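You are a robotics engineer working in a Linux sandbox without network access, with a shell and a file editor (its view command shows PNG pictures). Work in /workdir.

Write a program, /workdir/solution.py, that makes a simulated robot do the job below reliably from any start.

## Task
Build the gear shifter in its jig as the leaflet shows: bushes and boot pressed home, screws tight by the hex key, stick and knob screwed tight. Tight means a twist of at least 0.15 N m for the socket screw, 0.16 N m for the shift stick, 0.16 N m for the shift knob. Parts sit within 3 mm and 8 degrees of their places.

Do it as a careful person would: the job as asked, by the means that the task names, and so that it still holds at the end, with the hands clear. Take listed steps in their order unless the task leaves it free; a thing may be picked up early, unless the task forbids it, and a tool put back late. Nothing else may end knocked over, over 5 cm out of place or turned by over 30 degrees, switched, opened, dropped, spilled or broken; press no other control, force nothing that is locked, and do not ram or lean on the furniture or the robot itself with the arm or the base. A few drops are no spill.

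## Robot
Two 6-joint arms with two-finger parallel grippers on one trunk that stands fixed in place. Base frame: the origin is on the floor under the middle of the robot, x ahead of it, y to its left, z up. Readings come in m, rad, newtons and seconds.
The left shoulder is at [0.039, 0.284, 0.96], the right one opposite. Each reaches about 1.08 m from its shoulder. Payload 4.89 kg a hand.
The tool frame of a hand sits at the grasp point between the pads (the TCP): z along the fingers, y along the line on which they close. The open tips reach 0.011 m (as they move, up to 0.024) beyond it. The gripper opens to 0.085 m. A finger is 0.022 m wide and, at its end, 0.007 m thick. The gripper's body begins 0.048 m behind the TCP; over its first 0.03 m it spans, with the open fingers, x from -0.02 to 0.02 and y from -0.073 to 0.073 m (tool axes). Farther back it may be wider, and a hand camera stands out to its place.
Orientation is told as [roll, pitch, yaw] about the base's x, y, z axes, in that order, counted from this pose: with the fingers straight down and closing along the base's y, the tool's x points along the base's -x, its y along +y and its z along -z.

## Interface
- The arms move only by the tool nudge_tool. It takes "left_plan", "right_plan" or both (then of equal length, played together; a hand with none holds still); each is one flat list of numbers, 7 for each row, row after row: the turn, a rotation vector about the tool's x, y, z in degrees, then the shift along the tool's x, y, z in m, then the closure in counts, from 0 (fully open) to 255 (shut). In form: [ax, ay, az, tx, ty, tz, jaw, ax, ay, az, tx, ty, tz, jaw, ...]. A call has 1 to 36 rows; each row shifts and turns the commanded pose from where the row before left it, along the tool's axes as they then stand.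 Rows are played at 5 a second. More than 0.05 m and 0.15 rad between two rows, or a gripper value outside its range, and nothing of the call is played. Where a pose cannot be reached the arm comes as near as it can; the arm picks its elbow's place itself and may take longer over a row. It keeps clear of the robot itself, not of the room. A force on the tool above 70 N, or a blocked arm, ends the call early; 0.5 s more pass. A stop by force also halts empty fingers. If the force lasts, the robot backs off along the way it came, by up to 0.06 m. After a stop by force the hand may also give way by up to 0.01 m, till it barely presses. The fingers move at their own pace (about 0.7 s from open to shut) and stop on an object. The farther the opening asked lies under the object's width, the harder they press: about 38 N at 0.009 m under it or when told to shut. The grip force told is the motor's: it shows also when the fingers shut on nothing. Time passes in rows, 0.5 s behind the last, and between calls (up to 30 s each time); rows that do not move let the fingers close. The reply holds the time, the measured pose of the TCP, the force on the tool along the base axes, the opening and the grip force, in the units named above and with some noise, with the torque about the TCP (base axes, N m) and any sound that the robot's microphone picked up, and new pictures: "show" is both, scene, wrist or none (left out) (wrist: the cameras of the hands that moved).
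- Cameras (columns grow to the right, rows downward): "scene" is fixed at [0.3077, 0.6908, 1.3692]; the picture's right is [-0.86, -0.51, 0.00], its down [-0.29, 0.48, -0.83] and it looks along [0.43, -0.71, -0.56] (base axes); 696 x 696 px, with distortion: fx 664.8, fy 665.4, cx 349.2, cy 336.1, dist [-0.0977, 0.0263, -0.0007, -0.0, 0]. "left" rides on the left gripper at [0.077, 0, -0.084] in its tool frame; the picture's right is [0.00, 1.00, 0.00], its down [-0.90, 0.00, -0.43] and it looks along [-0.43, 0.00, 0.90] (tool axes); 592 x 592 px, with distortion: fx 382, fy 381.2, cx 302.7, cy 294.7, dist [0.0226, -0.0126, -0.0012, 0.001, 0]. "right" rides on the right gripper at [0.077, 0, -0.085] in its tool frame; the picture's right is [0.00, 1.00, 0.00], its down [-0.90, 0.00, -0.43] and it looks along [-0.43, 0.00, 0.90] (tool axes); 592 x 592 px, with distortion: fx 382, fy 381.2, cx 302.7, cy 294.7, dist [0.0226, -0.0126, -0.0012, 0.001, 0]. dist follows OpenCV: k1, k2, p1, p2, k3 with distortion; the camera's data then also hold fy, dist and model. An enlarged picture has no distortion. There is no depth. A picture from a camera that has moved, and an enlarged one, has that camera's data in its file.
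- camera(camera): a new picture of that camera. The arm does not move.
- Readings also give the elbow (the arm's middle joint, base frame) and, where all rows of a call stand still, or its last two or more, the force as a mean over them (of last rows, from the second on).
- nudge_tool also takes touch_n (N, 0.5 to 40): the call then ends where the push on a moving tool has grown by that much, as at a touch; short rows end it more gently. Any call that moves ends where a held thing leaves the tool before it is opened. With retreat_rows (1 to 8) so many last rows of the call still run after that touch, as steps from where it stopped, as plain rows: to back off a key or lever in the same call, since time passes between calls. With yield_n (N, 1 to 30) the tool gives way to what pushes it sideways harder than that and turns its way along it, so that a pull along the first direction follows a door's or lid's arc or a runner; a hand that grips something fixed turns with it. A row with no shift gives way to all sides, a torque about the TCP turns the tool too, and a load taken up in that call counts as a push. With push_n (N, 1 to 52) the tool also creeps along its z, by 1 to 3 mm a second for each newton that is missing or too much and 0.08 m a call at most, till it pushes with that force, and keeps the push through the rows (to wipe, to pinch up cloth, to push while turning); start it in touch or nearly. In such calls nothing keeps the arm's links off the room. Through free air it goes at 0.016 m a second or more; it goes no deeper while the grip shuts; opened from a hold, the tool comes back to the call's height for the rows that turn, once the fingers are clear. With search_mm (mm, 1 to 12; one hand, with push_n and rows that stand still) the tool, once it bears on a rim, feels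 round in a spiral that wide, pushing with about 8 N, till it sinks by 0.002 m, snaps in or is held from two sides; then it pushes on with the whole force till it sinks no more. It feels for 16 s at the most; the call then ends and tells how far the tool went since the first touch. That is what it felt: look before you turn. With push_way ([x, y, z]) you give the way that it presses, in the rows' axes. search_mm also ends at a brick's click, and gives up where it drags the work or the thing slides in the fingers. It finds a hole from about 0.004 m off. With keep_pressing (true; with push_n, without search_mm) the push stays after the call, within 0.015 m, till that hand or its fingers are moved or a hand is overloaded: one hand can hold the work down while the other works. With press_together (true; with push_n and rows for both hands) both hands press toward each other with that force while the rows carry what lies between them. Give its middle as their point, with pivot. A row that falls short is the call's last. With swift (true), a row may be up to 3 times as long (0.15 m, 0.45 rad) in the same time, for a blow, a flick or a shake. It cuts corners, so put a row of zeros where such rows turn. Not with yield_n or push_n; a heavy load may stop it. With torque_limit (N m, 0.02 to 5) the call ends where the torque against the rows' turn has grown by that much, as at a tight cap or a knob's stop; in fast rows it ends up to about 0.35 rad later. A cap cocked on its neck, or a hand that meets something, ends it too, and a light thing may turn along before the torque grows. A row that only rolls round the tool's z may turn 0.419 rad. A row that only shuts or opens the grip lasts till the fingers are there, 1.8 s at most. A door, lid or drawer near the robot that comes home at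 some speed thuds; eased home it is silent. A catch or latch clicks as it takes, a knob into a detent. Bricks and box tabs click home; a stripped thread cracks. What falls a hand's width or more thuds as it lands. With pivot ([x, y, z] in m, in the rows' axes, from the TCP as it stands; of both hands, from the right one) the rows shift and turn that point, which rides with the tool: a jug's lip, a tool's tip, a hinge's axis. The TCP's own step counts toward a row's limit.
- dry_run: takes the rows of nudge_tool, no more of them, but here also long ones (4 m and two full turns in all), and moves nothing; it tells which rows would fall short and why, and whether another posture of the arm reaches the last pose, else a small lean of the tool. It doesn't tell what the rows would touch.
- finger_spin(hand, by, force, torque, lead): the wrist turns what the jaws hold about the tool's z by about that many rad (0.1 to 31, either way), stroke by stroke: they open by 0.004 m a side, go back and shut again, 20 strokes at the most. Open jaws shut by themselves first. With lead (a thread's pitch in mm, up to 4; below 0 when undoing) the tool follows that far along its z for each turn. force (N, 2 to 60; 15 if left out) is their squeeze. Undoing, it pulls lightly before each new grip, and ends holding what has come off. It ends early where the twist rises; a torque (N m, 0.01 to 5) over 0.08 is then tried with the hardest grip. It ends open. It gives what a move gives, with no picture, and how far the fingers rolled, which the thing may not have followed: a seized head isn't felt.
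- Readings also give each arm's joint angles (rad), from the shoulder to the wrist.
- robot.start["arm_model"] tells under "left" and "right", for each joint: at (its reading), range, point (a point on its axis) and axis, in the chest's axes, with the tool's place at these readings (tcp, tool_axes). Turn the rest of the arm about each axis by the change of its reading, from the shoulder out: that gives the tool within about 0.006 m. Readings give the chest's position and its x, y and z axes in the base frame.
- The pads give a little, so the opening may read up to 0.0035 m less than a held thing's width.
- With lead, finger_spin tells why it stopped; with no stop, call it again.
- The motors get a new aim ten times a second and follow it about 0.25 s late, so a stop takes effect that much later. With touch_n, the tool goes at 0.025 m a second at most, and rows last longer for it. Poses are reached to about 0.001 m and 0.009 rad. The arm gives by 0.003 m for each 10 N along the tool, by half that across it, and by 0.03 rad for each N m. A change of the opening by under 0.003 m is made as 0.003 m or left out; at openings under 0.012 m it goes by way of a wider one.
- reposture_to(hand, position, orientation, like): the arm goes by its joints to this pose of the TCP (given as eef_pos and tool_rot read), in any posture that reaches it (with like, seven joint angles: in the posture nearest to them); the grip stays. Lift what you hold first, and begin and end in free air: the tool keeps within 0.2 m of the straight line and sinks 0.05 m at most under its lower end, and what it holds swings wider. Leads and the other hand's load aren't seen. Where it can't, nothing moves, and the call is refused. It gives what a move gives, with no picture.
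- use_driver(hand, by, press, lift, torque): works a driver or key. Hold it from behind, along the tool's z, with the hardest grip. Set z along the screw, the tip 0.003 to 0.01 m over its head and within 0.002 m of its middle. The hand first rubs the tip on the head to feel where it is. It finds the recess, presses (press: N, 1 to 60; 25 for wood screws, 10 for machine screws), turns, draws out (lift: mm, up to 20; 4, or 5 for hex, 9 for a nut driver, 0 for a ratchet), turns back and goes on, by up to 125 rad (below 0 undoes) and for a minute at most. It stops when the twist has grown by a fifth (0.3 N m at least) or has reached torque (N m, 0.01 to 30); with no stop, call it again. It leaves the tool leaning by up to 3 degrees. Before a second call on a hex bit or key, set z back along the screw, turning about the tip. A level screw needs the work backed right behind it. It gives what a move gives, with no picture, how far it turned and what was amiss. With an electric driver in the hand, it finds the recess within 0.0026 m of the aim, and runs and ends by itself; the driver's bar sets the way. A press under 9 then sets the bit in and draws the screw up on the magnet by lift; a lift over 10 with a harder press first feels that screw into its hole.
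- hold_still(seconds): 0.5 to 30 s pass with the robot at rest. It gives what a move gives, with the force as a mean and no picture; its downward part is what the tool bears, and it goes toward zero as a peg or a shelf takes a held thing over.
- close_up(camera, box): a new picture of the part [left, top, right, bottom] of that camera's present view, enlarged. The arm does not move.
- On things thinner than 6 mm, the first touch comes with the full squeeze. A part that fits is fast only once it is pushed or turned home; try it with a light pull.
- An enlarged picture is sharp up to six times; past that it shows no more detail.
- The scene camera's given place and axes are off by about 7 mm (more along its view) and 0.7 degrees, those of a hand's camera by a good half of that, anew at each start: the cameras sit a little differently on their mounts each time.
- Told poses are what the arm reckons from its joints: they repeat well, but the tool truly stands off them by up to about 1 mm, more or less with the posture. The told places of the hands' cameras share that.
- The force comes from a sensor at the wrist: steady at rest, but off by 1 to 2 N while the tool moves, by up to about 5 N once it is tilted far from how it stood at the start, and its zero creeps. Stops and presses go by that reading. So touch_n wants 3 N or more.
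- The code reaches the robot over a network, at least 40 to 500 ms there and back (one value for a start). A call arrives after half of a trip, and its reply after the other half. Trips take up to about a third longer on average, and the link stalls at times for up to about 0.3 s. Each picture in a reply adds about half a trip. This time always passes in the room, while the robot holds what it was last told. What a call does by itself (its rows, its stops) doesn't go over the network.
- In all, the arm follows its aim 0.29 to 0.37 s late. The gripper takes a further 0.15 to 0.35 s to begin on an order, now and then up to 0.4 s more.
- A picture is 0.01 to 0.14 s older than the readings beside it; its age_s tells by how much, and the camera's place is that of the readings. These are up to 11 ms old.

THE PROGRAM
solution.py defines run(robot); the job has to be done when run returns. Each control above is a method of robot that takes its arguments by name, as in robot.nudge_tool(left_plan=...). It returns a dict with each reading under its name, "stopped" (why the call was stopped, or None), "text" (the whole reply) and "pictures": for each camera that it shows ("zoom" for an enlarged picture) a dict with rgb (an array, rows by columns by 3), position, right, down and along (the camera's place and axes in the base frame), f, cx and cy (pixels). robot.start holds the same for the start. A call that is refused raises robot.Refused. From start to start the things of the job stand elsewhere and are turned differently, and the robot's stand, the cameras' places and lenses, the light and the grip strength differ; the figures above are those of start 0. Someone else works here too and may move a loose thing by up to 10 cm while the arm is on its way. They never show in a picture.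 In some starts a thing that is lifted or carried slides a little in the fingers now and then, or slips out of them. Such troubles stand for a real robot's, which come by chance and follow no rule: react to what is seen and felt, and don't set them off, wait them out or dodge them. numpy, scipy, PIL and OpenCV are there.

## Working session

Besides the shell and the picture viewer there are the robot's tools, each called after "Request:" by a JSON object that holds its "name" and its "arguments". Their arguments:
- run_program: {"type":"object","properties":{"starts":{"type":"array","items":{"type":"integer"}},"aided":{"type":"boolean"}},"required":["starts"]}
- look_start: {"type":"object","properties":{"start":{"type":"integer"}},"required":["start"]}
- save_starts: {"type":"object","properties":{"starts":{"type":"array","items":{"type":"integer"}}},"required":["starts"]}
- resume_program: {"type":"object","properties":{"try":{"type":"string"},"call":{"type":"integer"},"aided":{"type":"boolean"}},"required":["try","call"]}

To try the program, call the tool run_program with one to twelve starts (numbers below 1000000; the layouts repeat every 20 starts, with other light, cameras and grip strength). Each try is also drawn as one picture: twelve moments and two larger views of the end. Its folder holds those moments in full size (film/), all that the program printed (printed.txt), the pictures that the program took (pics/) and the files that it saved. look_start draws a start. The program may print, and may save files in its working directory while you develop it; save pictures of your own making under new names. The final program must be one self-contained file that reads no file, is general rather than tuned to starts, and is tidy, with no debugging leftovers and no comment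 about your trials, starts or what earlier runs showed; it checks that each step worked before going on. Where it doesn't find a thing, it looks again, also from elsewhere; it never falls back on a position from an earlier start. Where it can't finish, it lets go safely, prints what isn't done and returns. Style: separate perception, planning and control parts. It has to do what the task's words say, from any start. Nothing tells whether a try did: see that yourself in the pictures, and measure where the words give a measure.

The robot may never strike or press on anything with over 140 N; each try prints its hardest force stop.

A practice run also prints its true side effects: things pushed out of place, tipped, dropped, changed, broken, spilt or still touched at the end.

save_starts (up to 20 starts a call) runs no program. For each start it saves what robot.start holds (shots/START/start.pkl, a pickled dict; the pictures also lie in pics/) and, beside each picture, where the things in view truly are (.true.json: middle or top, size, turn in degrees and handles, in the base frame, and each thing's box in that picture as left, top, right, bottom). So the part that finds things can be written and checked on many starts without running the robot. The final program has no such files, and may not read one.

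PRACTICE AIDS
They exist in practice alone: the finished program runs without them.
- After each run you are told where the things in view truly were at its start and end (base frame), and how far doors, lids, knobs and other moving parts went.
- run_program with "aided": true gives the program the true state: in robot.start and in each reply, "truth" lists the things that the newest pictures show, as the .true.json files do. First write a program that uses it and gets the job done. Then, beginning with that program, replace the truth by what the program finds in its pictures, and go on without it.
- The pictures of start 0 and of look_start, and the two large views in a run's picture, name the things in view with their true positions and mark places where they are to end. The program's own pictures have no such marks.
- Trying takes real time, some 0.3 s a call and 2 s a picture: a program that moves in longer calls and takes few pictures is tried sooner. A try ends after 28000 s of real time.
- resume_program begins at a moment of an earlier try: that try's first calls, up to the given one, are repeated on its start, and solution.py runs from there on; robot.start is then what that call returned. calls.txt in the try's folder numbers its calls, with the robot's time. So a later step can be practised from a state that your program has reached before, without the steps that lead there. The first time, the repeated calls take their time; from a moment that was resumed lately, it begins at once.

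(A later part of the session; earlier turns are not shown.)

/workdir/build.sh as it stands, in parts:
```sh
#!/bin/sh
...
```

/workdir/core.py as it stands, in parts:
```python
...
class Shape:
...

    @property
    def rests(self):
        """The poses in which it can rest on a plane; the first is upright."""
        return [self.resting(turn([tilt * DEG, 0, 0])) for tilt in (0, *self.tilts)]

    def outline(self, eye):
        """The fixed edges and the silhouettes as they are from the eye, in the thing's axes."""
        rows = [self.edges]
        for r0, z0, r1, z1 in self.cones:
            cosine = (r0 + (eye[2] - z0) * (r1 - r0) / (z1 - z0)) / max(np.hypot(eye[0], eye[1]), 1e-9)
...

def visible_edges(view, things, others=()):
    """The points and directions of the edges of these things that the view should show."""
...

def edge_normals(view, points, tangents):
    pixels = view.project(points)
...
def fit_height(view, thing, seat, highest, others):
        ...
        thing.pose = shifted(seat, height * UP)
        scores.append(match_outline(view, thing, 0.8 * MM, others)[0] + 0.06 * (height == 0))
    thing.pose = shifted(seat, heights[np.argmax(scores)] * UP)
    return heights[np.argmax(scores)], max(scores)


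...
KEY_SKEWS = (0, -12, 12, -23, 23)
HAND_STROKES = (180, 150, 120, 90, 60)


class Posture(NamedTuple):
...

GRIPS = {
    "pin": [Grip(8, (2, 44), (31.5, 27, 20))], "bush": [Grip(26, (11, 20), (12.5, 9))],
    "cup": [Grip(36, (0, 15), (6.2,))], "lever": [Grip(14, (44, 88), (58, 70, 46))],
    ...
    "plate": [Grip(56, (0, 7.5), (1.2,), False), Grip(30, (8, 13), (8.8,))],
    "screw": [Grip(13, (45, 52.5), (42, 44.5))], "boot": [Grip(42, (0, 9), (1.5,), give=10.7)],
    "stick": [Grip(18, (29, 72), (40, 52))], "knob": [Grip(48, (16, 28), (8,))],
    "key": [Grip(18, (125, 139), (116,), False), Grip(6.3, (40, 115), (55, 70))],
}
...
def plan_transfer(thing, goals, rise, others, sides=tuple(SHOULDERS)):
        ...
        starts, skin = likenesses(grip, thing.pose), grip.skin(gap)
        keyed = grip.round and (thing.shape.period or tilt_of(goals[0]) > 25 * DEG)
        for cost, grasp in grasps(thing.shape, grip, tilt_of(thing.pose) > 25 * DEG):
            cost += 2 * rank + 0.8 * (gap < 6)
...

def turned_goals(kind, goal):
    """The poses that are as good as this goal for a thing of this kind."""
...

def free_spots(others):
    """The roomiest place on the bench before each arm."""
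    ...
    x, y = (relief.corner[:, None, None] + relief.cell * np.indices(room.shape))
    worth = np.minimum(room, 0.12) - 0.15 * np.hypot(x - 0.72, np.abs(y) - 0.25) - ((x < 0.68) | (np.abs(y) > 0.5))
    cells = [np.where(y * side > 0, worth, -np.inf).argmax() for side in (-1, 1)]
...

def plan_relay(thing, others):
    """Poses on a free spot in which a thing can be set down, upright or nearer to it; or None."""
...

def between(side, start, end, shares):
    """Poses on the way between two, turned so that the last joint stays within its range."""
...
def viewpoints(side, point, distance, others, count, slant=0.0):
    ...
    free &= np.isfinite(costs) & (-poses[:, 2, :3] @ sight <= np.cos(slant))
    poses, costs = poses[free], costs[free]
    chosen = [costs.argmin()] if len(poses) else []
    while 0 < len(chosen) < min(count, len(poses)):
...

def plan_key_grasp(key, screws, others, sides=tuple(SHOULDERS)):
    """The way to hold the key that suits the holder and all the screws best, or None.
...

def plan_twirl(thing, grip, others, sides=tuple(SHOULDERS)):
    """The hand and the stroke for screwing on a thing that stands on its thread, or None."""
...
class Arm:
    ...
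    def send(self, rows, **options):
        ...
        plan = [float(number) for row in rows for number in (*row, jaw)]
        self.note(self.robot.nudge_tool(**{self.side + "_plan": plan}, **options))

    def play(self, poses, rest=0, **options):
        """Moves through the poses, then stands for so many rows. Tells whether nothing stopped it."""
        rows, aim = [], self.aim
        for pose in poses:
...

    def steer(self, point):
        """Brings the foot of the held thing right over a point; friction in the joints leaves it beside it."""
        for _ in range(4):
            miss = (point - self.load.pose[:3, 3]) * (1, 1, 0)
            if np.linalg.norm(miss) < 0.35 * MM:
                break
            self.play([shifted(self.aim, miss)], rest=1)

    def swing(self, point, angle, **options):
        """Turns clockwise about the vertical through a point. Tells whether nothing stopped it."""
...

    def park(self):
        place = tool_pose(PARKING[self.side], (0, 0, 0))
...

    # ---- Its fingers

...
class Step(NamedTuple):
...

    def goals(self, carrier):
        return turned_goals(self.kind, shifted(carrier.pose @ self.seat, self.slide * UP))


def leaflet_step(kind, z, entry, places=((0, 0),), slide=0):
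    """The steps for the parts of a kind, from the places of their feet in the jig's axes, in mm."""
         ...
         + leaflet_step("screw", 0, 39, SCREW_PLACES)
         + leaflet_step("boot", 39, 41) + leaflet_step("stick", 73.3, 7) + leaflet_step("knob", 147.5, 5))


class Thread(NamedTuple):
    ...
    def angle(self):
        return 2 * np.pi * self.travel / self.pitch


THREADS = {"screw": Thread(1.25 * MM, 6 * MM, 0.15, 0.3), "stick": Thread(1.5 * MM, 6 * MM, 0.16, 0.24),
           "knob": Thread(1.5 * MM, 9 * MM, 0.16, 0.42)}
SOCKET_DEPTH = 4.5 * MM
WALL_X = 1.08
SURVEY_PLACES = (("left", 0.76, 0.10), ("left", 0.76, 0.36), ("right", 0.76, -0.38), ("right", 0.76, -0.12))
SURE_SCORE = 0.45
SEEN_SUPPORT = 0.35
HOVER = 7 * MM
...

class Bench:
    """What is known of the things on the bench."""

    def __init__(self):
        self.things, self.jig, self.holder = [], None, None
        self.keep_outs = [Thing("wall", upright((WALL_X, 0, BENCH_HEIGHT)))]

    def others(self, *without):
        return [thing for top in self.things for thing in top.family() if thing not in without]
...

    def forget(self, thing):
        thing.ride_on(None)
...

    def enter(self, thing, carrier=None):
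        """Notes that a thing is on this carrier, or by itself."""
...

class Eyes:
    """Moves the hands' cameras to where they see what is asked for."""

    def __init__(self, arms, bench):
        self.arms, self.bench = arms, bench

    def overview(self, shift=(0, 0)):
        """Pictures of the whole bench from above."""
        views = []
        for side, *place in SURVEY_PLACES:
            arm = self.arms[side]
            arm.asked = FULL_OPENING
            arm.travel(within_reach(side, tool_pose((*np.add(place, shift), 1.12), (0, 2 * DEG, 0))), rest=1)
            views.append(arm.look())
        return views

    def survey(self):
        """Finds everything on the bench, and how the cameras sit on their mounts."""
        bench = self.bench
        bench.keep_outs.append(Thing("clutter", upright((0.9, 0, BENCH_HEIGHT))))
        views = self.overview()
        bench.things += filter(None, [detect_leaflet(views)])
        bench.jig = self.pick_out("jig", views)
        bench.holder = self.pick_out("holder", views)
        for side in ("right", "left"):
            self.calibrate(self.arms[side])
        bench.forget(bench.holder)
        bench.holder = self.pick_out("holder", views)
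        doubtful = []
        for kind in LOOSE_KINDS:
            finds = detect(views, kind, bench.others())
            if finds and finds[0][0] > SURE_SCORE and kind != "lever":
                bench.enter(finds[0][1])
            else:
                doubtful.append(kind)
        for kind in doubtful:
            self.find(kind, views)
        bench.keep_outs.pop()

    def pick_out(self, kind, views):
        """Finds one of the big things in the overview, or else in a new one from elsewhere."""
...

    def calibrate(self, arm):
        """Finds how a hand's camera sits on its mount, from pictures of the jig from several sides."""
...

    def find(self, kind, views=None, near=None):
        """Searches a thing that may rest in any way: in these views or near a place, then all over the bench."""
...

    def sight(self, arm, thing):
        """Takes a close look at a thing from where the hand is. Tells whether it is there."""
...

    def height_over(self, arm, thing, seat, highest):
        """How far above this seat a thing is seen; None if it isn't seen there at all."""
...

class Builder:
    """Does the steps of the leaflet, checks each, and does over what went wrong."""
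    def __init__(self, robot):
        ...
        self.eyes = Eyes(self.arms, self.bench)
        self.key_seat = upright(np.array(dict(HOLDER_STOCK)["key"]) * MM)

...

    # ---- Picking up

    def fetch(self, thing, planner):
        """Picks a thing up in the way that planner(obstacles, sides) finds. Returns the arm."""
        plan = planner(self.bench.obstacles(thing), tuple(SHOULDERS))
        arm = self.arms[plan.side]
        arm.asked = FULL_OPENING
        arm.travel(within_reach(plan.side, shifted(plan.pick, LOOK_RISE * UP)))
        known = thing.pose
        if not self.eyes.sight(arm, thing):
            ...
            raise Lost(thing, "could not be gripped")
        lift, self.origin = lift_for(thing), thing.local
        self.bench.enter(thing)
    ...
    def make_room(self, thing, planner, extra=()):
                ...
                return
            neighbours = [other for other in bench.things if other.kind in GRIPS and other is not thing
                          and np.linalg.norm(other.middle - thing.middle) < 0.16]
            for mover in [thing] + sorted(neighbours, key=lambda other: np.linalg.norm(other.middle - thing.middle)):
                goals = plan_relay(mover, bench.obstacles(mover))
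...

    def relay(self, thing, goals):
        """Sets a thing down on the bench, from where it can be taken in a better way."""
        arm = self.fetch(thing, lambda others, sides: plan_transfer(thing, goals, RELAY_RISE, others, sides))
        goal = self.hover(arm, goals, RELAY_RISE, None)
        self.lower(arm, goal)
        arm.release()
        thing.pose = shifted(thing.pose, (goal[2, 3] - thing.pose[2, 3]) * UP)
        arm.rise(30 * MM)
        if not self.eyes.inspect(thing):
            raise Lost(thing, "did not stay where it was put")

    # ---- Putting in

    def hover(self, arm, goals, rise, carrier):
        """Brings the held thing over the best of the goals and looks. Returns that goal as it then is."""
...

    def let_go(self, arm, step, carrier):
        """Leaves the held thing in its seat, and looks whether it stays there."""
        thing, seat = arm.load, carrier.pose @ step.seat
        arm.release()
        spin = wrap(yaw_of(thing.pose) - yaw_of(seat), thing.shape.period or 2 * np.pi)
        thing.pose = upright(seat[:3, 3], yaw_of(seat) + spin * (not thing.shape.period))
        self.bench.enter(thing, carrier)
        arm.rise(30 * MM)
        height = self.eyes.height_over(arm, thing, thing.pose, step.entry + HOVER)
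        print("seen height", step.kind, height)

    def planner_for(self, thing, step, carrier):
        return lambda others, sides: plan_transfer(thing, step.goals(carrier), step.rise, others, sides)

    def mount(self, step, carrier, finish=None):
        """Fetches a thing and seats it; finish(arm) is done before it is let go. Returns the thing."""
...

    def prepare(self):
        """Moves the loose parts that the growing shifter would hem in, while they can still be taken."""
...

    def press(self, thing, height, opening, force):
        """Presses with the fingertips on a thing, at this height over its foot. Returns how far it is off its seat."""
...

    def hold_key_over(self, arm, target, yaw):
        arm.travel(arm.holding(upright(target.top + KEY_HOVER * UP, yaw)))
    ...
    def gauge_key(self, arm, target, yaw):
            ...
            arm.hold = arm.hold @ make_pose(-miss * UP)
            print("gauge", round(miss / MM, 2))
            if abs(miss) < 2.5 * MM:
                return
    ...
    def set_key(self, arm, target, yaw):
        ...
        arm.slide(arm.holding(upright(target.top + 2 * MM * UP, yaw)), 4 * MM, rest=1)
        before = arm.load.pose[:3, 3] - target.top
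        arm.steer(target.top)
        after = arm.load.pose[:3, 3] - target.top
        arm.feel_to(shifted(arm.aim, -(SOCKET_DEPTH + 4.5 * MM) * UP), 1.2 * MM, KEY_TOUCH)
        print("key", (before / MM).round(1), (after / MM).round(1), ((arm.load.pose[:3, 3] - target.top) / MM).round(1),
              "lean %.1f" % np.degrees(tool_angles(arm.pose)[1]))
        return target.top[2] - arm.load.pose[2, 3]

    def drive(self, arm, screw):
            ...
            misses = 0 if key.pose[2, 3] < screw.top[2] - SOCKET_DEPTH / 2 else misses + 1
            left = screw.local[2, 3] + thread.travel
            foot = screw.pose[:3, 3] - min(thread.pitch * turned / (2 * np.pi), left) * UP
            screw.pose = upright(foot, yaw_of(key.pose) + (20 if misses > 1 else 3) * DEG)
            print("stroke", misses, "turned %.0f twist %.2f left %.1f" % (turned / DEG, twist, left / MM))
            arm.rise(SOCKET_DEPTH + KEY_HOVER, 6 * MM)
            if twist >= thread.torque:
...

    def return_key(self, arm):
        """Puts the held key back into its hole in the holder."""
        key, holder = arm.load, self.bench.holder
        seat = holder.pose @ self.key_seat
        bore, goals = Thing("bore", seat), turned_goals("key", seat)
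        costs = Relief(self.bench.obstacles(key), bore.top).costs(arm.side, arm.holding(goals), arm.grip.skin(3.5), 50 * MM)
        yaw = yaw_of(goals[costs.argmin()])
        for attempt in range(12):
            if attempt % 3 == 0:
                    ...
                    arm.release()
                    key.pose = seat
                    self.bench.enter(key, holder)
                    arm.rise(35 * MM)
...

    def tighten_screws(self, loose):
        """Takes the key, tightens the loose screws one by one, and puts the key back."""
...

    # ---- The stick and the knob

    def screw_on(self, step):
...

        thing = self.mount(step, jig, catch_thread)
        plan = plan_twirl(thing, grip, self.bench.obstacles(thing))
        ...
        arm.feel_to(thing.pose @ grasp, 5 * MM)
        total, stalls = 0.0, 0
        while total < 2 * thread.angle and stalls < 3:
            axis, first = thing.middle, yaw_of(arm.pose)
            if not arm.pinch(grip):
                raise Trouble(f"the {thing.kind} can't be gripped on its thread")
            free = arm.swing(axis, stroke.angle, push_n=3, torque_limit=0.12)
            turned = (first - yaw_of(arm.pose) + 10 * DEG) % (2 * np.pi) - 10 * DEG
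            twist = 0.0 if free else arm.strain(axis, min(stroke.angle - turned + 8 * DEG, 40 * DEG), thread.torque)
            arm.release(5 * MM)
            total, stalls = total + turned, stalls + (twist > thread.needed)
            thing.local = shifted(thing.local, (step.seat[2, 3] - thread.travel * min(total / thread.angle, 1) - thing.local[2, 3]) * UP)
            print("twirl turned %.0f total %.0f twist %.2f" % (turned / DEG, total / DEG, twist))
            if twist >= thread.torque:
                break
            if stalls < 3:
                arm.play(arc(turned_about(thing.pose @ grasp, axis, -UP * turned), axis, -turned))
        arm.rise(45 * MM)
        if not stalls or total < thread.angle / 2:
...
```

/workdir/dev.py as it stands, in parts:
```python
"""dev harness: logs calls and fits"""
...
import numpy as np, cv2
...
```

View /workdir/view/a.png

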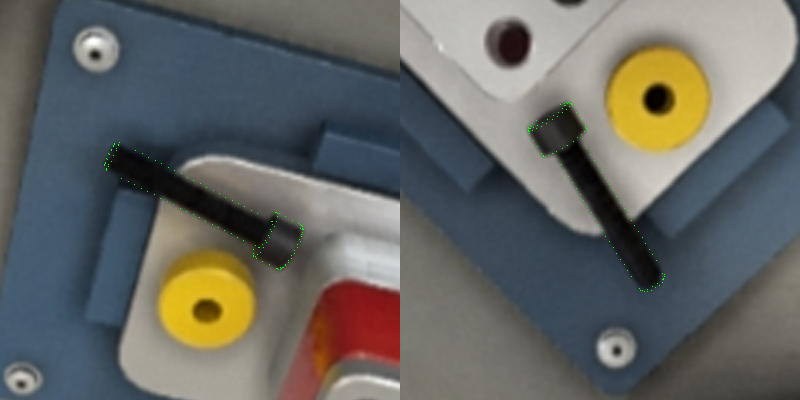

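```bash
cd /workdir && python3 - <<'E'
from ed import *
# ---- perception
span(P,'def visible_edges(view','def edge_normals(','''def screened(points, eye, pose, solids, growth):
    """For each point, whether one of the solids at this pose lies between it and the eye."""
    points, eye = apply(inverse(pose), points), apply(inverse(pose), eye)
    return np.any([solid.hides(points, eye, growth) for solid in solids], axis=0)


def visible_edges(view, things, others=()):
    """The points and directions of the edges of these things that the view should show."""
    eye, points, tangents, probes = view.camera[:3, 3], [], [], []
    for thing in things:
        rows = thing.shape.outline(apply(inverse(thing.pose), eye))
        points.append(apply(thing.pose, rows[:, :3]))
        tangents.append(rows[:, 3:6] @ thing.pose[:3, :3].T)
        probes.append(points[-1] + rows[:, 6:] * thing.pose[:3, 2])
    points, tangents, probes = np.vstack(points), np.vstack(tangents), np.vstack(probes)
    seen = np.flatnonzero(view.shows(view.project(points)))
    for thing in [*things, *(other for other in others if other not in things)]:
        seen = seen[~screened(probes[seen], eye, thing.pose, thing.shape.solids, -0.3 * MM)]
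    seen = seen[~screened(probes[seen], eye, view.tool, view.fingers, 1 * MM)]
    return points[seen], tangents[seen]


''')
sub(P,'''        scores.append(match_outline(view, thing, 0.8 * MM, others)[0] + 0.06 * (height == 0))
    thing.pose = shifted(seat, heights[np.argmax(scores)] * UP)
    return heights[np.argmax(scores)], max(scores)
''','''        scores.append(match_outline(view, thing, 0.8 * MM, others)[0] + 0.06 * (height == 0))
    thing.pose = seat
    return heights[np.argmax(scores)], max(scores)
''')
# ---- planning
sub(L,'''"screw": [Grip(13, (45, 52.5), (42, 44.5))], ''','''"screw": [Grip(13, (45, 52.5), (42, 44.5)), Grip(7.8, (2, 44), (16, 6, -4))],
    ''')
sub(L,'''"pin": [Grip(8, (2, 44), (31.5, 27, 20))]''','''"pin": [Grip(8, (2, 44), (31.5, 27, 20, 8, -6))]''')
sub(L,'''        keyed = grip.round and (thing.shape.period or tilt_of(goals[0]) > 25 * DEG)
''','''        keyed = grip.round and thing.shape.period and len(goals) < len(starts)
''')
span(L,'def plan_relay(thing','def between(','''def bench_poses(thing, spot, lying):
    """Poses in which a thing can be set down at a spot: upright, or lying with its top towards the robot."""
    if not lying:
        return turned_goals(thing.kind, upright(spot), 10)
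    rolls = turned_goals(thing.kind, thing.shape.rests[1], 180 if thing.kind == "key" else 15)
    return np.vstack([upright(spot, yaw * DEG) @ rolls for yaw in (-120, -90, -60)])


def plan_relay(thing, others):
    """Poses on a free spot in which a thing can be set down, to be taken from there in a better way; or None."""
    fallen, can_lie = tilt_of(thing.pose) > 25 * DEG, min(thing.shape.tilts, default=180) < 180
    for lying in (False, True):
        if (fallen and can_lie) if lying else not (fallen and thing.kind in TOP_HEAVY):
            choices = [bench_poses(thing, spot, lying) for spot in free_spots(others)]
            plans = [(plan_transfer(thing, goals, RELAY_RISE, others), goals) for goals in choices]
            if any(plan for plan, _ in plans):
                return min(plans, key=lambda entry: entry[0].cost if entry[0] else np.inf)[1]
    return None


def plan_set_down(side, thing, hold, grip, others):
    """The poses on a free spot that suit a held thing best."""
    def cost(goals):
        return Relief(others, goals[0][:3, 3]).costs(side, goals @ inverse(hold), grip.skin(3.5), RELAY_RISE).min()

    ways = (False, True) if min(thing.shape.tilts, default=180) < 180 else (False,)
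    return min((bench_poses(thing, spot, lying) for lying in ways for spot in free_spots(others)), key=cost)


''')
span(L,'def turned_goals(kind','def free_spots(','''def turned_goals(goal, step):
    """The goal turned about its own axis, in steps of this angle."""
    return np.array([goal @ upright((0, 0, 0), angle) for angle in np.arange(0, 2 * np.pi - DEG, step)])


''')
sub(L,'return turned_goals(thing.kind, upright(spot), 10)','return turned_goals(upright(spot), 10 * DEG)')
sub(L,'rolls = turned_goals(thing.kind, thing.shape.rests[1], 180 if thing.kind == "key" else 15)','rolls = turned_goals(thing.shape.rests[1], np.pi if thing.kind == "key" else 15 * DEG)')
sub(L,'''HAND_STROKES = (180, 150, 120, 90, 60)
''','''HAND_STROKES = (180, 150, 120, 90, 60)
TOP_HEAVY = ("pin", "screw", "lever", "key")
''')
sub(L,'((x < 0.68) | (np.abs(y) > 0.5))','((x < 0.72) | (np.abs(y) > 0.46))')
sub(L,'np.hypot(x - 0.72, np.abs(y) - 0.25)','np.hypot(x - 0.76, np.abs(y) - 0.25)')
sub(L,'''    poses, costs = poses[free], costs[free]
''','''    for thing in others:
        if not thing.shape.holds(apply(inverse(thing.pose), [point]), 1 * MM):
            costs += 20 * screened((poses @ CAMERA_MOUNT)[:, :3, 3], point, thing.pose, thing.shape.solids, 0)
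    poses, costs = poses[free], costs[free]
''')
# ---- control
span(K,'    def steer(self','    def swing(','''    def steer(self, point):
        """Brings the foot of the held thing right over a point; friction in the joints leaves it beside it."""
        for _ in range(3):
            miss = (point - self.load.pose[:3, 3]) * (1, 1, 0)
            if np.linalg.norm(miss) < 0.5 * MM:
                break
            self.play([shifted(self.aim, 0.8 * miss)], rest=1)

''')
span(K,'    def park(self):','    # ---- Its fingers','''    @property
    def parked(self):
        return np.linalg.norm(self.pose[:3, 3] - PARKING[self.side]) < 0.02

    def park(self):
        if not self.parked:
            self.go_over(tool_pose(PARKING[self.side], (0, 0, 0)))

''')
E
python3 - <<'E'
from ed import *
span(J,'    def goals(self, carrier):','def leaflet_step(','''    def goals(self, carrier):
        return turned_goals(shifted(carrier.pose @ self.seat, self.slide * UP), SHAPES[self.kind].period or 10 * DEG)


''')
sub(J,'''         + leaflet_step("boot", 39, 41) + leaflet_step("stick", 73.3, 7) + leaflet_step("knob", 147.5, 5))
''','''         + leaflet_step("boot", 39, 41) + leaflet_step("stick", 73.3, 7) + leaflet_step("knob", 147.5, 5))
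KEY_RETURN = Step("key", upright(np.array(dict(HOLDER_STOCK)["key"]) * MM), 30 * MM)
''')
sub(J,'Thread(1.25 * MM, 6 * MM, 0.15, 0.3)','Thread(1.25 * MM, 5.4 * MM, 0.15, 0.3)')
sub(J,'''SURE_SCORE = 0.45
''','''OVERVIEW_SHIFTS = ((0, 0), (-0.05, 0.07), (0.05, -0.07))
SURE_SCORE = 0.45
LEAST_SCORE = 0.2
''')
span(J,'class Bench:','    def others(self','''class Bench:
    """What is known of the things on the bench."""

    def __init__(self):
        self.things, self.missing, self.jig, self.holder = [], [], None, None
        self.keep_outs = [Thing("wall", upright((WALL_X, 0, BENCH_HEIGHT)))]

''')
span(J,'    def forget(self, thing):','    def enter(self','''    def loose(self):
        """The things of the job that lie about."""
        return [thing for thing in self.things if thing.kind in GRIPS]

    def seated(self, step, carrier):
        """The thing that is in the seat of this step, or None."""
        return next((thing for thing in carrier.riders if thing.kind == step.kind
                     and np.linalg.norm(thing.local[:2, 3] - step.seat[:2, 3]) < 8 * MM), None)

    def seat_under(self, thing):
        """The free seat right under a thing, as (step, carrier), or None."""
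        seats = [(Step(kind, upright(np.array(place) * MM), 0), self.holder) for kind, place in HOLDER_STOCK]
        return next(((step, carrier) for step, carrier in seats + [(step, self.jig) for step in STEPS]
                     if step.kind == thing.kind and not self.seated(step, carrier)
                     and np.linalg.norm((carrier.pose @ step.seat - thing.pose)[:2, 3]) < 10 * MM), None)

    def lose(self, thing):
        self.forget(thing)
        if thing not in self.missing:
            self.missing.append(thing)

    def forget(self, thing):
        thing.ride_on(None)
        if thing in self.things:
            self.things.remove(thing)

''')
span(J,'class Eyes:','    def calibrate(self','''class Eyes:
    """Moves the hands' cameras to where they see what is asked for."""

    def __init__(self, arms, bench):
        self.arms, self.bench, self.overviews = arms, bench, 0

    def overview(self):
        """Pictures of the whole bench from above, each time from other places."""
        views, shift = [], OVERVIEW_SHIFTS[self.overviews % len(OVERVIEW_SHIFTS)]
        self.overviews += 1
        for side, *place in SURVEY_PLACES:
            arm = self.arms[side]
            arm.asked = FULL_OPENING
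            arm.travel(within_reach(side, tool_pose((*np.add(place, shift), 1.12), (0, 2 * DEG, 0))), rest=1)
            views.append(arm.look())
        return views

    def survey(self):
        """Finds everything on the bench, and how the cameras sit on their mounts."""
        bench = self.bench
        bench.things, bench.keep_outs[1:] = [], [Thing("clutter", upright((0.9, 0, BENCH_HEIGHT)))]
        views = self.overview()
        near_edge = detect_near_edge(views)
        for arm in self.arms.values():
            arm.optics.near_edge = near_edge
        bench.things += filter(None, [detect_leaflet(views)])
        bench.jig = self.pick_out("jig", views)
        bench.holder = self.pick_out("holder", views)
        for side in ("right", "left"):
            self.calibrate(self.arms[side])
        bench.forget(bench.holder)
        bench.holder = self.pick_out("holder", views)
        doubtful = []
        for kind in LOOSE_KINDS:
            finds = detect(views, kind, bench.others())
            if finds and finds[0][0] > SURE_SCORE and kind != "lever":
                bench.enter(finds[0][1])
            else:
                doubtful.append(kind)
        for kind in doubtful:
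            if not (self.find(kind, views) or self.find(kind, self.overview())):
                raise Trouble(f"the {kind} can't be found")
        del bench.keep_outs[1:]

    def pick_out(self, kind, views):
        """Finds one of the big things in the overview."""
        finds = detect(views, kind, self.bench.others())
        if not finds or finds[0][0] < SEEN_SUPPORT:
            raise Trouble(f"the {kind} can't be found")
        self.bench.enter(finds[0][1])
        return finds[0][1]

''')
span(J,'    def find(self, kind','    def sight(self','''    def find(self, kind, views):
        """Searches these views for a thing that may rest in any way. Tells whether it was found."""
        tried = []
        for fallen, most in ((False, 1), (True, 5)):
            for score, thing in detect(views, kind, self.bench.others(), fallen):
                if score > LEAST_SCORE and len(tried) < most and all(
                        np.linalg.norm(thing.middle - place) > 20 * MM for place in tried):
                    tried.append(thing.middle)
                    if self.inspect(thing):
                        return True
        return False

    def inspect(self, thing):
        """Looks at what seems to be a thing from several sides. Notes it and returns True if it is one."""
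        self.bench.enter(thing)
        slant = 45 * DEG if thing.kind == "lever" and tilt_of(thing.pose) < 20 * DEG else 0.0
        reach = np.linalg.norm(thing.shape.corners - thing.shape.middle, axis=1).max() + 15 * MM
        box = thing.middle + box_corners((-reach, reach), (-reach, reach), (0,))
        views = list(self.views_round(thing.middle, 0.22, 3, np.vstack([box, box_round(thing, 0)]), slant))
        if not views or fit_resting(views, thing, self.bench.others()) < SEEN_SUPPORT:
            self.bench.forget(thing)
        return thing in self.bench.things

    def finds_seated(self, thing, step, carrier):
        """Looks whether a thing is in a seat. If so, notes that and returns True."""
        thing.pose = carrier.pose @ step.seat
        self.bench.enter(thing, carrier)
        heights = []
        for view in self.views_round(thing.middle, 0.22, 2, box_round(thing, 40 * MM)):
            self.refit(view, carrier)
            heights.append(self.height_over(view, thing, 10 * MM))
        if heights and max(heights) <= SEAT_TOLERANCE:
            return True
        self.bench.forget(thing)
        return False

    def search_for(self, thing):
        """Finds a missing thing: in the seat that it was over, near its last place, or anywhere on the bench."""
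        bench = self.bench
        seat = bench.seat_under(thing)
        if not (seat and self.finds_seated(thing, *seat)):
            views = list(self.views_round(thing.middle * (1, 1, 0) + BENCH_HEIGHT * UP, 0.32, 2))
            if not (self.find(thing.kind, views) or self.find(thing.kind, self.overview())):
                raise Trouble(f"the {thing.kind} can't be found")
        bench.missing.remove(thing)

    def take_stock(self):
        """Looks whether the holder and the loose things are still where they were."""
        bench, views = self.bench, self.overview()
        view = min(views, key=lambda view: np.linalg.norm(view.project(bench.holder.middle) - view.centre))
        if match_outline(view, bench.holder, 5 * MM, bench.others())[0] < SEEN_SUPPORT:
            home_in(view, bench.holder, 0.11, 30 * DEG, bench.others(*bench.holder.family()))
        for thing in bench.loose():
            if likeness(views, [view.on_bench for view in views], thing, bench.others()) < LEAST_SCORE:
                bench.lose(thing)

''')
span(J,'    def height_over(self','class Builder:','''    def height_over(self, view, thing, highest):
        """How far above its supposed pose a view shows a thing; infinite if it doesn't show it there."""
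        height, score = fit_height(view, thing, thing.pose, highest, self.bench.others())
        return height if score > LEAST_SCORE else np.inf


''')
span(J,'        self.key_seat = upright(np.array','    # ---- Picking up','''        self.loose_screws, self.undone = [], []

    def build(self):
        """Does the whole job; what it didn't get to stays in undone."""
        ways = {"bush": self.press_home, "boot": self.press_home, "stick": self.screw_on, "knob": self.screw_on}
        tasks = [("finding the parts", self.eyes.survey), ("laying out the parts", self.prepare)]
        for step in STEPS:
            if step.kind == "boot":
                tasks.append(("tightening the screws", self.tighten_screws))
            tasks.append((f"fitting the {step.kind}", functools.partial(ways.get(step.kind, self.mount), step)))
        self.undone = [name for name, _ in tasks]
        for _, task in tasks:
            self.persist(task)
            self.undone.pop(0)

    def persist(self, task):
        """Does a task. Where it goes wrong, puts things in order and takes it up again."""
        for attempt in range(ATTEMPTS):
            try:
                if attempt:
                    self.recover(thorough=attempt > 1)
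                return task()
            except Trouble as trouble:
                print(f"{self.undone[0]}: {trouble}")
                if isinstance(trouble, Lost):
                    self.bench.lose(trouble.thing)
        raise Trouble("it goes wrong again and again")

    def recover(self, thorough):
        self.free_hands()
        if thorough and len(self.bench.keep_outs) == 1:
            self.eyes.take_stock()
        while self.bench.missing:
            self.eyes.search_for(self.bench.missing[0])

    def free_hands(self):
        """Draws the hands back, and puts down what they hold."""
        for arm in self.arms.values():
            if not arm.parked:
                arm.rise(40 * MM)
            if arm.load is not None:
                if arm.grip is GRIPS["key"][0]:
                    self.return_key(arm)
                else:
                    self.set_down(arm, plan_set_down(arm.side, arm.load, arm.hold, arm.grip, self.bench.obstacles(arm.load)))

    def leave(self):
        """Ends with empty hands, clear of the bench."""
        for action in [self.free_hands] * bool(self.undone) + [arm.park for arm in self.arms.values()]:
            try:
                action()
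            except Trouble as trouble:
                print(f"leaving: {trouble}")

''')
sub(J,'''        plan = planner(self.bench.obstacles(thing), tuple(SHOULDERS))
        arm = self.arms[plan.side]
''','''        plan = planner(self.bench.obstacles(thing), tuple(SHOULDERS))
        if plan is None:
            raise Trouble(f"the {thing.kind} is out of the fingers' reach")
        arm = self.arms[plan.side]
''')
sub(J,'lift, self.origin = lift_for(thing), thing.local','lift = lift_for(thing)')
sub(J,'''            neighbours = [other for other in bench.things if other.kind in GRIPS and other is not thing
                          and np.linalg.norm(other.middle - thing.middle) < 0.16]
''','''            neighbours = [other for other in bench.loose() if 0 < np.linalg.norm(other.middle - thing.middle) < 0.16]
''')
span(J,'    def relay(self','    # ---- Putting in','''    def relay(self, thing, goals):
        """Moves a thing to where it can be taken in a better way."""
        self.set_down(self.fetch(thing, lambda others, sides: plan_transfer(thing, goals, RELAY_RISE, others, sides)), goals)

    def set_down(self, arm, goals):
        """Puts the held thing on the bench in one of these poses, and looks how it then rests."""
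        thing = arm.load
        self.lower(arm, self.hover(arm, goals, RELAY_RISE, None))
        arm.release()
        arm.rise(30 * MM)
        if not self.eyes.inspect(thing):
            raise Lost(thing, "did not stay where it was put")

''')
span(J,'    def let_go(self','    def planner_for(','''    def let_go(self, arm, step, carrier):
        """Leaves the held thing in its seat, and looks whether it stays there."""
        thing = arm.load
        arm.release()
        thing.pose = carrier.pose @ step.seat
        self.bench.enter(thing, carrier)
        arm.rise(30 * MM)
        height = self.eyes.height_over(arm.close_up(box_round(thing, 20 * MM)), thing, step.entry + HOVER)
        if SEAT_TOLERANCE < height <= step.slide + SEAT_TOLERANCE:
            height = self.press(thing, 10)
        if height > SEAT_TOLERANCE:
            raise Lost(thing, "is not seen in its seat")

''')
span(J,'    def mount(self','    def prepare(self','''    def mount(self, step, finish=None):
        """Fetches a thing and seats it in the jig; finish(arm) is done before it is let go. Returns the thing."""
        jig = self.bench.jig
        if not self.bench.seated(step, jig):
            thing = self.bench.spare(step.kind)
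            planner = self.planner_for(thing, step, jig)
            self.make_room(thing, planner)
            arm = self.fetch(thing, planner)
            self.insert(arm, step, jig)
            if finish:
                finish(arm)
            self.let_go(arm, step, jig)
        return self.bench.seated(step, jig)

''')
span(J,'    def press(self','    def hold_key_over(','''    def press(self, thing, force):
        """Presses with the fingertips on a thing's top, on both sides of the lever if it sits round that.

        Returns how far above its seat the thing then is.
        """
        opening = 0.0 if thing.kind == "bush" else 17 * MM
        for arm in sorted(self.arms.values(), key=lambda arm: np.linalg.norm(arm.pose[:3, 3] - thing.top)):
            pose = plan_press(arm.side, thing.top, opening, self.bench.obstacles(thing))
            if pose is not None:
                break
        else:
            raise Trouble(f"the {thing.kind} is out of the fingertips' reach")
        arm.rise(25 * MM)
        arm.move_jaws(opening)
        arm.travel(shifted(pose, 24 * MM * UP))
        arm.feel_to(shifted(pose, -4 * MM * UP))
        arm.push(force, 10)
        height = arm.pose[2, 3] - pose[2, 3]
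        arm.rise(30 * MM)
        return height

    def snaps(self):
        return sum(arm.snaps for arm in self.arms.values())

    def press_home(self, step):
        """Seats a thing that has to snap in. If it doesn't under the hand that brings it, presses on its top."""
        snaps = self.snaps()
        thing = self.mount(step, (lambda arm: arm.push(32, 10)) if step.kind == "boot" else None)
        for force in (42, 52):
            if self.snaps() > snaps:
                return
            height = self.press(thing, force)
        if self.snaps() == snaps and height > SEAT_TOLERANCE:
            raise Trouble(f"the {thing.kind} doesn't go home")

    # ---- The screws

''')
sub(J,'''            print("gauge", round(miss / MM, 2))
''','')
span(J,'        before = arm.load.pose[:3, 3] - target.top','        return target.top[2] - arm','''        arm.steer(target.top)
        arm.feel_to(shifted(arm.aim, -(SOCKET_DEPTH + 4.5 * MM) * UP), 1.2 * MM, KEY_TOUCH)
''')
sub(J,'''            print("stroke", misses, "turned %.0f twist %.2f left %.1f" % (turned / DEG, twist, left / MM))
''','')
span(J,'    def return_key(self','        for attempt in range(12):','''    def return_key(self, arm):
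        """Puts the key, which is held by its handle, back into its hole in the holder."""
        key, holder = arm.load, self.bench.holder
        seat = holder.pose @ KEY_RETURN.seat
        bore, (goals, skews) = Thing("bore", seat), key_turns(seat)
        costs = Relief(self.bench.obstacles(key), bore.top).costs(arm.side, arm.holding(goals), arm.grip.skin(3.5), 50 * MM)
        yaw = yaw_of(goals[(costs + skews).argmin()])
''')
sub(J,'''                    key.pose = seat
''','''                    key.pose = upright(seat[:3, 3], yaw)
''')
span(J,'    def tighten_screws(self','    # ---- The stick','''    def stow_key(self, key):
        """Picks up the key where it fell, and stands it in the holder."""
        holder = self.bench.holder
        planner = self.planner_for(key, KEY_RETURN, holder)
        self.make_room(key, planner)
        arm = self.fetch(key, planner)
        if arm.grip is GRIPS["key"][0]:
            self.return_key(arm)
        else:
            self.insert(arm, KEY_RETURN, holder)
            self.let_go(arm, KEY_RETURN, holder)

    def tighten_screws(self):
        """Takes the key, tightens the loose screws one by one, and puts the key back."""
        key = self.bench.spare("key")
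        if key.carrier is None:
            self.stow_key(key)
        loose = [thing for thing in self.bench.jig.riders if thing.kind == "screw" and thing not in self.tight]
        if loose:
            arm = self.fetch(key, lambda others, sides: plan_key_grasp(key, loose, others, sides))
            for screw in loose:
                self.drive(arm, screw)
                self.tight.append(screw)
            self.return_key(arm)

''')
sub(J,'self.loose_screws, self.undone = [], []','self.tight, self.undone = [], []')
sub(J,'thing = self.mount(step, jig, catch_thread)','thing = self.mount(step, catch_thread)')
span(J,'        total, stalls = 0.0, 0',None,'''        stalls = 0
        for _ in range(int(2 * thread.angle / stroke.angle) + 3):
            axis, first = thing.middle, yaw_of(arm.pose)
            if not arm.pinch(grip):
                arm.move_jaws((grip.width + 10) * MM)
                raise Lost(thing, "can't be gripped on its thread")
            free = arm.swing(axis, stroke.angle, push_n=3, torque_limit=0.12)
            turned = (first - yaw_of(arm.pose) + 10 * DEG) % (2 * np.pi) - 10 * DEG
            twist = 0.0 if free else arm.strain(axis, min(stroke.angle - turned + 8 * DEG, 40 * DEG), thread.torque)
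            arm.release(5 * MM)
            left = thread.run_down(thing, step.seat, turned)
            stalls += twist > thread.needed
            if twist >= thread.torque or stalls == 3:
                break
            arm.play(arc(turned_about(thing.pose @ grasp, axis, -UP * turned), axis, -turned))
        arm.rise(45 * MM)
        if not stalls or left > thread.travel / 2:
            raise Trouble(f"the {thing.kind} doesn't get tight on its seat")


def run(robot):
    builder = Builder(robot)
    try:
        builder.build()
    except (Trouble, robot.Refused) as trouble:
        print(f"Stopped, as {trouble}. Not done: {', '.join(builder.undone)}.")
    else:
        print("The shifter is built.")
    builder.leave()
''')
sub(J,'''        return 2 * np.pi * self.travel / self.pitch
''','''        return 2 * np.pi * self.travel / self.pitch

    def run_down(self, thing, seat, angle):
        """Notes that a thing, which began at this seat, was turned on by an angle. Returns how far it has left to go."""
        left = thing.local[2, 3] - seat[2, 3] + self.travel
        step = min(self.pitch * angle / (2 * np.pi), left)
        thing.local = shifted(thing.local, -step * UP)
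        return left - step
''')
sub(J,'''            left = screw.local[2, 3] + thread.travel
            foot = screw.pose[:3, 3] - min(thread.pitch * turned / (2 * np.pi), left) * UP
            screw.pose = upright(foot, yaw_of(key.pose) + (20 if misses > 1 else 3) * DEG)
''','''            left = thread.run_down(screw, np.eye(4), turned)
            screw.pose = upright(screw.pose[:3, 3], yaw_of(key.pose) + (20 if misses > 1 else 3) * DEG)
''')
span(L,'def plan_key_grasp(key','def plan_twirl(','''def key_turns(pose):
    """The poses into which the key may be turned in its hole, with their costs."""
    angles = [(skew + half, abs(skew) / 8 + half / 30) for half in (0, 180) for skew in KEY_SKEWS]
    return np.array([pose @ upright((0, 0, 0), angle * DEG) for angle, _ in angles]), np.array(angles)[:, 1]


def plan_key_grasp(key, screws, others, sides=tuple(SHOULDERS)):
    """The way to hold the key that suits the holder and all the screws best, or None.

    The camera has to be on the side from which it sees the key's tip past the handle. The fingers
    may come askew, as they turn the key in its hole when they shut.
    """
    best, grip = None, GRIPS["key"][0]
    at_key, at_screws = Relief(others, key.middle), Relief(others, screws[0].middle)
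    heads, (starts, skews) = [screw.top for screw in screws], key_turns(key.pose)
    for side, (cost, grasp) in itertools.product(sides, grasps(key.shape, grip)):
        costs = at_key.costs(side, starts @ grasp, grip.skin(12), lift_for(key)) + skews
        if grasp[2, 0] < -np.sin(10 * DEG) and np.isfinite(costs.min()):
            strokes = [plan_stroke(side, upright(head) @ grasp, head, grip.skin(0), at_screws, KEY_STROKES) for head in heads]
            cost += costs.min() + np.mean([stroke.cost for stroke in strokes])
            if cost < (best.cost if best else np.inf):
                best = Transfer(cost, side, grip, starts[costs.argmin()] @ grasp, 12)
    return best


''')
E
./build.sh; grep -n "key_turns\|KEY_SKEWS" core.py
```

```text
1037:KEY_SKEWS = (0, -12, 12, -23, 23)
1394:def key_turns(pose):
1396:    angles = [(skew + half, abs(skew) / 8 + half / 30) for half in (0, 180) for skew in KEY_SKEWS]
1408:    heads, (starts, skews) = [screw.top for screw in screws], key_turns(key.pose)
2297:        bore, (goals, skews) = Thing("bore", seat), key_turns(seat)
```

```bash
cd /workdir && python3 - <<'E'
from ed import *
span(L,'def key_turns(pose','def plan_key_grasp(','''def key_turns(pose, half_turn_cost=0.0):
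    """The poses into which the key may be turned in its hole, and their costs."""
    angles, costs = zip(*((skew + 180 * half, abs(skew) / 8 + half * half_turn_cost) for half in (0, 1) for skew in KEY_SKEWS))
    return np.array([pose @ upright((0, 0, 0), angle * DEG) for angle in angles]), np.array(costs)


''')
sub(J,'key_turns(seat)','key_turns(seat, 10.0)')
span(J,'    def search_for(self','    def sight(self','''    def search_for(self, thing):
        """Finds a missing thing: in the seat that it was over, near its last place, or anywhere on the bench."""
        bench, seat = self.bench, self.bench.seat_under(thing)
        views = list(self.views_round(thing.middle * (1, 1, 0) + BENCH_HEIGHT * UP, 0.32, 2))
        if views and seat and seat[1] is bench.holder and match_outline(views[0], bench.holder, 5 * MM)[0] < LEAST_SCORE:
            home_in(views[0], bench.holder, 0.11, 30 * DEG)
        if not (seat and self.finds_seated(thing, *seat) or self.find(thing.kind, views) or self.find(thing.kind, self.overview())):
            raise Trouble(f"the {thing.kind} can't be found")
        bench.missing.remove(thing)

    def take_stock(self):
        """Looks whether the loose things are still where they were."""
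        views = self.overview()
        for thing in self.bench.loose():
            if likeness(views, [view.on_bench for view in views], thing, self.bench.others()) < LEAST_SCORE:
                self.bench.lose(thing)

''')
sub(J,'''        thing = arm.load
        arm.release()
        thing.pose = carrier.pose @ step.seat
''','''        thing, seat = arm.load, carrier.pose @ step.seat
        arm.release()
        thing.pose = upright(seat[:3, 3], yaw_of(seat if thing.shape.period else thing.pose))
''')
sub(J,'if thorough and len(self.bench.keep_outs) == 1:','if thorough and self.bench.loose():')
s=open('src/'+J).read().replace('arm.grip is GRIPS["key"][0]','arm.grip == KEY_GRIP'); open('src/'+J,'w').write(s)
sub(L,'best, grip = None, GRIPS["key"][0]','best, grip = None, KEY_GRIP')
sub(L,'''GRIPS = {
''','''KEY_GRIP = Grip(18, (125, 139), (116,), False)
GRIPS = {
''')
sub(L,'"key": [Grip(18, (125, 139), (116,), False), ','"key": [KEY_GRIP, ')
sub(K,'''        self.note(self.robot.nudge_tool(**{self.side + "_plan": plan}, **options))
''','''        try:
            self.note(self.robot.nudge_tool(**{self.side + "_plan": plan}, **options))
        except self.robot.Refused as refusal:
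            raise Trouble(f"a move of the {self.side} arm was refused: {refusal}") from refusal
''')
span(J,'def run(robot):',None,'''def run(robot):
    builder = Builder(robot)
    try:
        builder.build()
        print("The shifter is built.")
    except (Trouble, robot.Refused) as trouble:
        print(f"Stopped, as {trouble}. Not done: {', '.join(builder.undone)}.")
    finally:
        builder.leave()
''')
E
./build.sh
sed -i 's/BENCH_HEIGHT+HOLDER_HEIGHT/BENCH_HEIGHT+0.034/' t12.py
python3 - <<'E'
s=open('/workdir/t12.py').read()
s=s.replace("views=[View(st['pictures'][c],hand=c) for c in('left','right')]","views=[View(st['pictures'][c],Optics()) for c in('left','right')]").replace("View(st['pictures']['scene'])","View(st['pictures']['scene'],Optics())")
s=s.replace("out.append('[early relay %s]'%(r and '%.1f'%r[0].cost))","out.append('[early relay %s]'%(r is not None))")
s=s.replace("        if st.kind=='bush':\n            q=[plan_press(sd,apply(goal,(0,0,21*MM)),0,b.obstacles(th))","        if st.kind in('bush','ring','boot'):\n            q=[plan_press(sd,th.top,0 if st.kind=='bush' else 17*MM,b.obstacles(th))")
s=s.replace("out.append('(%d)'%sum","out.append(st.kind[:2]+'(%d)'%sum")
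open('/workdir/t12.py','w').write(s)
E
ls /tmp/layout*.pkl | wc -l; (python3 t12.py 0 1 2 3 4 5 6 7 8 9 > /tmp/a.txt 2>&1 &  python3 t12.py 10 11 12 13 14 15 16 17 18 19 > /tmp/b.txt 2>&1; wait); cat /tmp/a.txt /tmp/b.txt; python3 - <<'E'
from dv import *
for s in range(20):
    T=truth(s); a=np.array(T['ring'][0]['centre']); b=np.array(T['stick'][0]['centre']); d=b-a; yaw=np.degrees(np.arctan2(d[1],d[0])-np.arctan2(108,-85))
    k=[v for n,v in T.items() if 'key' in n][0][0]
    print(s, round(wrap(yaw-k.get('yaw',k.get('turn',0)),360),1), end='; ')
E
```

```text
20
0 6s [0.84 0.07] bu(2) bu(2) ri(2) KEY r6.7 [-30. 180.] bo(2) (l180) (l150)
1 6s [0.82 0.02] bu(2) bu(2) ri(2) KEY r5.0 [-24.   0.] bo(2) (l180) (l150)
2 6s [ 0.83 -0.04] bu(2) bu(2) ri(2) KEY r4.3 [-12. 180.] bo(2) (r180) (r180)
3 5s [0.91 0.  ] bu(2) bu(2) ri(2) pla l4.9 w30 KEY r8.4 [-30. 180.] bo(2) (l90) (l90)
4 5s [0.87 0.03] bu(2) bu(2) ri(2) pla l4.0 w30 KEY r7.0 [-30. 180.] bo(2) (l150) (l119)
5 6s [0.83 0.06] bu(2) bu(2) ri(2) KEY r6.2 [-24.   0.] bo(2) (l180) (l180)
6 5s [0.89 0.01] bu(2) bu(2) ri(2) KEY r7.3 [-36. 180.] boo NONE [early relay True] bo(2) (l119) (l119)
7 6s [0.83 0.06] bu(2) bu(2) ri(2) KEY r6.2 [-24. 180.] bo(2) (l180) (l180)
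8 6s [ 0.84 -0.04] bu(2) bu(2) ri(2) KEY r5.2 [-18.  -0.] bo(2) (r180) (r150)
9 6s [ 0.83 -0.03] bu(2) bu(2) ri(2) KEY r5.0 [-18.  -0.] bo(2) (r180) (r150)
10 6s [ 0.89 -0.04] bu(2) bu(2) ri(2) pla l4.8 w30 KEY r6.7 [-24. 180.] bo(2) (r119) (r119)
11 6s [0.81 0.07] bu(2) bu(2) ri(2) KEY r5.8 [-30. 180.] bo(2) (l180) (l180)
12 5s [0.88 0.01] bu(2) bu(2) cup l8.1 w36 ri(2) KEY r7.4 [-36.  -0.] bo(2) (l119) (l119)
13 10s [0.82 0.02] bu(2) bu(2) lev l12.0 w14 ri(2) KEY r5.9 [-24.   0.] bo(2) (l180) (l180)
14 6s [0.82 0.11] bu(2) bu(2) ri(2) KEY r7.4 [-36. 180.] bo(2) (l180) (l180)
15 6s [0.84 0.03] bu(2) bu(2) lev l4.5 w14 ri(2) KEY r5.7 [-30.   0.] bo(2) (l180) (l150)
16 5s [ 0.86 -0.04] bu(2) bu(2) ri(2) KEY r5.7 [-18.  -0.] bo(2) (r119) (r119)
17 6s [0.84 0.02] bu(2) bu(2) ri(2) KEY r5.8 [-30. 180.] bo(2) (l150) (l150)
18 5s [0.9 0. ] bu(2) bu(2) ri(2) KEY r11.0 [-42. 157.] bo(2) (l119) (l90)
19 7s [0.8  0.07] bu(2) bu(2) ri(2) KEY r6.1 [-30. 180.] bo(2) (l180) (l180)Traceback (most recent call last):
  File "<stdin>", line 4, in <module>
IndexError: list index out of range
```

```bash
cd /workdir && python3 -m pyflakes core.py 2>&1 | head; python3 - <<'E'
s=open('/workdir/dev.py').read()
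a=s.index("    for name in ('plan_transfer'"); b=s.index('def save(')
s=s[:a]+'''    for name in ('plan_transfer','plan_key_grasp'):
        def wrapped(thing,*a,_f=getattr(C,name),**k):
            p=_f(thing,*a,**k)
            print('    plan',thing.kind,p and '%s %.1f w%.0f gap%.1f %s'%(p.side,p.cost,p.grip.width,p.gap,np.degrees(C.tool_angles(p.pick)).round()))
            return p
        setattr(C,name,wrapped)
    def spy(owner,name,tell):
        f=getattr(owner,name)
        def g(*a,**k):
            out=f(*a,**k); print('  >',name,tell(out,*a,**k)); return out
        setattr(owner,name,g)
    spy(C,'fit_height',lambda o,v,t,*a:'%s %.1f score %.2f'%(t.kind,o[0]*1000,o[1]))
    spy(C,'fit_resting',lambda o,v,t,*a:'%s %.2f mid %s tilt %.0f'%(t.kind,o,(t.middle*1000).round(1),C.tilt_of(t.pose)/C.DEG))
    spy(C,'detect',lambda o,v,k,kn,fallen=False:'%s %s %s'%(k,fallen,['%.2f %s %.0f'%(s,(t.middle*1000).round(),C.tilt_of(t.pose)/C.DEG) for s,t in o[:4]]))
    spy(C.Builder,'set_key',lambda o,s,arm,t,y:'depth %.1f lean %.1f'%(o*1000,np.degrees(C.tool_angles(arm.pose)[1])))
    spy(C.Builder,'lower',lambda o,s,arm,g:'%s %.1f'%(arm.load.kind,o*1000))
    spy(C.Builder,'work_in',lambda o,s,arm,g:'%s %.1f'%(arm.load.kind,o*1000))
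    spy(C.Builder,'press',lambda o,s,t,f:'%s %.1f snaps %d'%(t.kind,o*1000,s.snaps()))
    spy(C.Thread,'run_down',lambda o,s,t,seat,a:'%s turned %.0f left %.1f'%(t.kind,a/C.DEG,o*1000))
    spy(C.Arm,'strain',lambda o,*a:'%.2f'%o)
    persist=C.Builder.persist
    def logged(job,task):
        def once():
            try: return task()
            except C.Trouble:
                print(''.join(traceback.format_exc().splitlines(True)[-7:])); raise
        persist(job,once)
        save(job,'s%02d'%(21-len(job.undone)),what=job.undone[0])
    C.Builder.persist=logged
    return r
'''+s[b:]
s=s.replace("print('== saved',name,'at call',robot.n,'t %.0f cpu %.0f'%(robot.t,time.process_time()))","print('== saved',name,extra,'at call',robot.n,'t %.0f cpu %.0f rss %d clock %s'%(robot.t,time.process_time(),resource.getrusage(0).ru_maxrss//1024,time.strftime('%H:%M')))").replace('import sys, time','import resource, sys, time')
s=s.replace("    job.__dict__.setdefault('key_seat',C.upright(np.array(dict(C.HOLDER_STOCK)['key'])*C.MM))\n","    job.__dict__.setdefault('tight',[]); job.__dict__.setdefault('undone',['x']); job.bench.__dict__.setdefault('missing',[]); job.eyes.__dict__.setdefault('overviews',1)\n")
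s=s.replace("        a.robot=robot; a.note(robot.start)","        if not hasattr(a,'optics'): a.optics=C.Optics(); a.optics.correction=a.correction\n        a.robot=robot; a.note(robot.start)")
open('/workdir/dev.py','w').write(s)
E
cat > solution.py <<'E'
import sys, os; sys.path.insert(0,'/workdir')
import dev, core as C, numpy as np, traceback, functools
from core import *
def run(robot):
    robot=dev.start(robot)
    try:
        job=dev.load('/workdir/runs/014_start7/s13_screw.pkl',robot)
        job.persist(functools.partial(job.press_home,STEPS[-3]))
        job.persist(functools.partial(job.screw_on,STEPS[-2]))
        job.persist(functools.partial(job.screw_on,STEPS[-1]))
        job.undone=[]
        job.leave()
    except Exception:
        traceback.print_exc(file=sys.stdout)
E
```

```text
python3.13: No module named pyflakes
```

Request:
{"name": "resume_program", "arguments": {"try": "014_start7", "call": 262, "aided": true}}

```text
start 7: the program ran to its end; ended at 1206 s after 150 calls; force stops 0; side effects: none; picture: runs/019_start7/film.png
truly, at the start (base frame, m): dowel pin middle [0.819, -0.112, 0.767], turned -105.0 degrees; dowel pin middle [0.81, -0.146, 0.767], turned -105.0 degrees; white pivot cup middle [0.772, 0.35, 0.748], turned -65.0 degrees; blue pivot cap middle [0.844, 0.4, 0.747], turned 58.0 degrees; ball lever middle [0.823, -0.405, 0.79], turned 11.0 degrees; brass thrust ring middle [0.729, -0.243, 0.785], turned -105.0 degrees; red collar middle [0.725, 0.229, 0.756], turned 75.0 degrees; retainer plate middle [0.904, 0.279, 0.747], turned 28.0 degrees; yellow mount bush middle [0.766, -0.108, 0.773], turned -105.0 degrees; yellow mount bush middle [0.753, -0.157, 0.773], turned -105.0 degrees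; socket screw middle [0.793, -0.193, 0.77], turned -105.0 degrees; socket screw middle [0.784, -0.227, 0.77], turned -105.0 degrees; socket screw middle [0.774, -0.261, 0.77], turned -105.0 degrees; socket screw middle [0.765, -0.295, 0.77], turned -105.0 degrees; dust boot middle [0.927, 0.173, 0.752], turned -94.0 degrees; shift stick middle [0.856, -0.19, 0.816], turned -105.0 degrees
truly, at the end (base frame, m): dowel pin middle [0.83, 0.028, 0.795], turned -124.0 degrees; red collar middle [0.83, 0.061, 0.798], turned -91.0 degrees; retainer plate middle [0.83, 0.06, 0.821], turned -91.0 degrees; yellow mount bush middle [0.829, -0.006, 0.76], turned -50.0 degrees; yellow mount bush middle [0.831, 0.126, 0.76], turned -162.0 degrees; socket screw middle [0.847, 0.028, 0.808], turned -79.0 degrees; socket screw middle [0.813, 0.092, 0.808], turned -161.0 degrees; socket screw middle [0.813, 0.028, 0.808], turned -4.0 degrees; dust boot middle [0.83, 0.06, 0.834], turned -153.0 degrees; shift stick middle [0.83, 0.06, 0.892], turned -85.0 degrees; shift knob middle [0.83, 0.06, 0.943], turned -6.0 degrees
```

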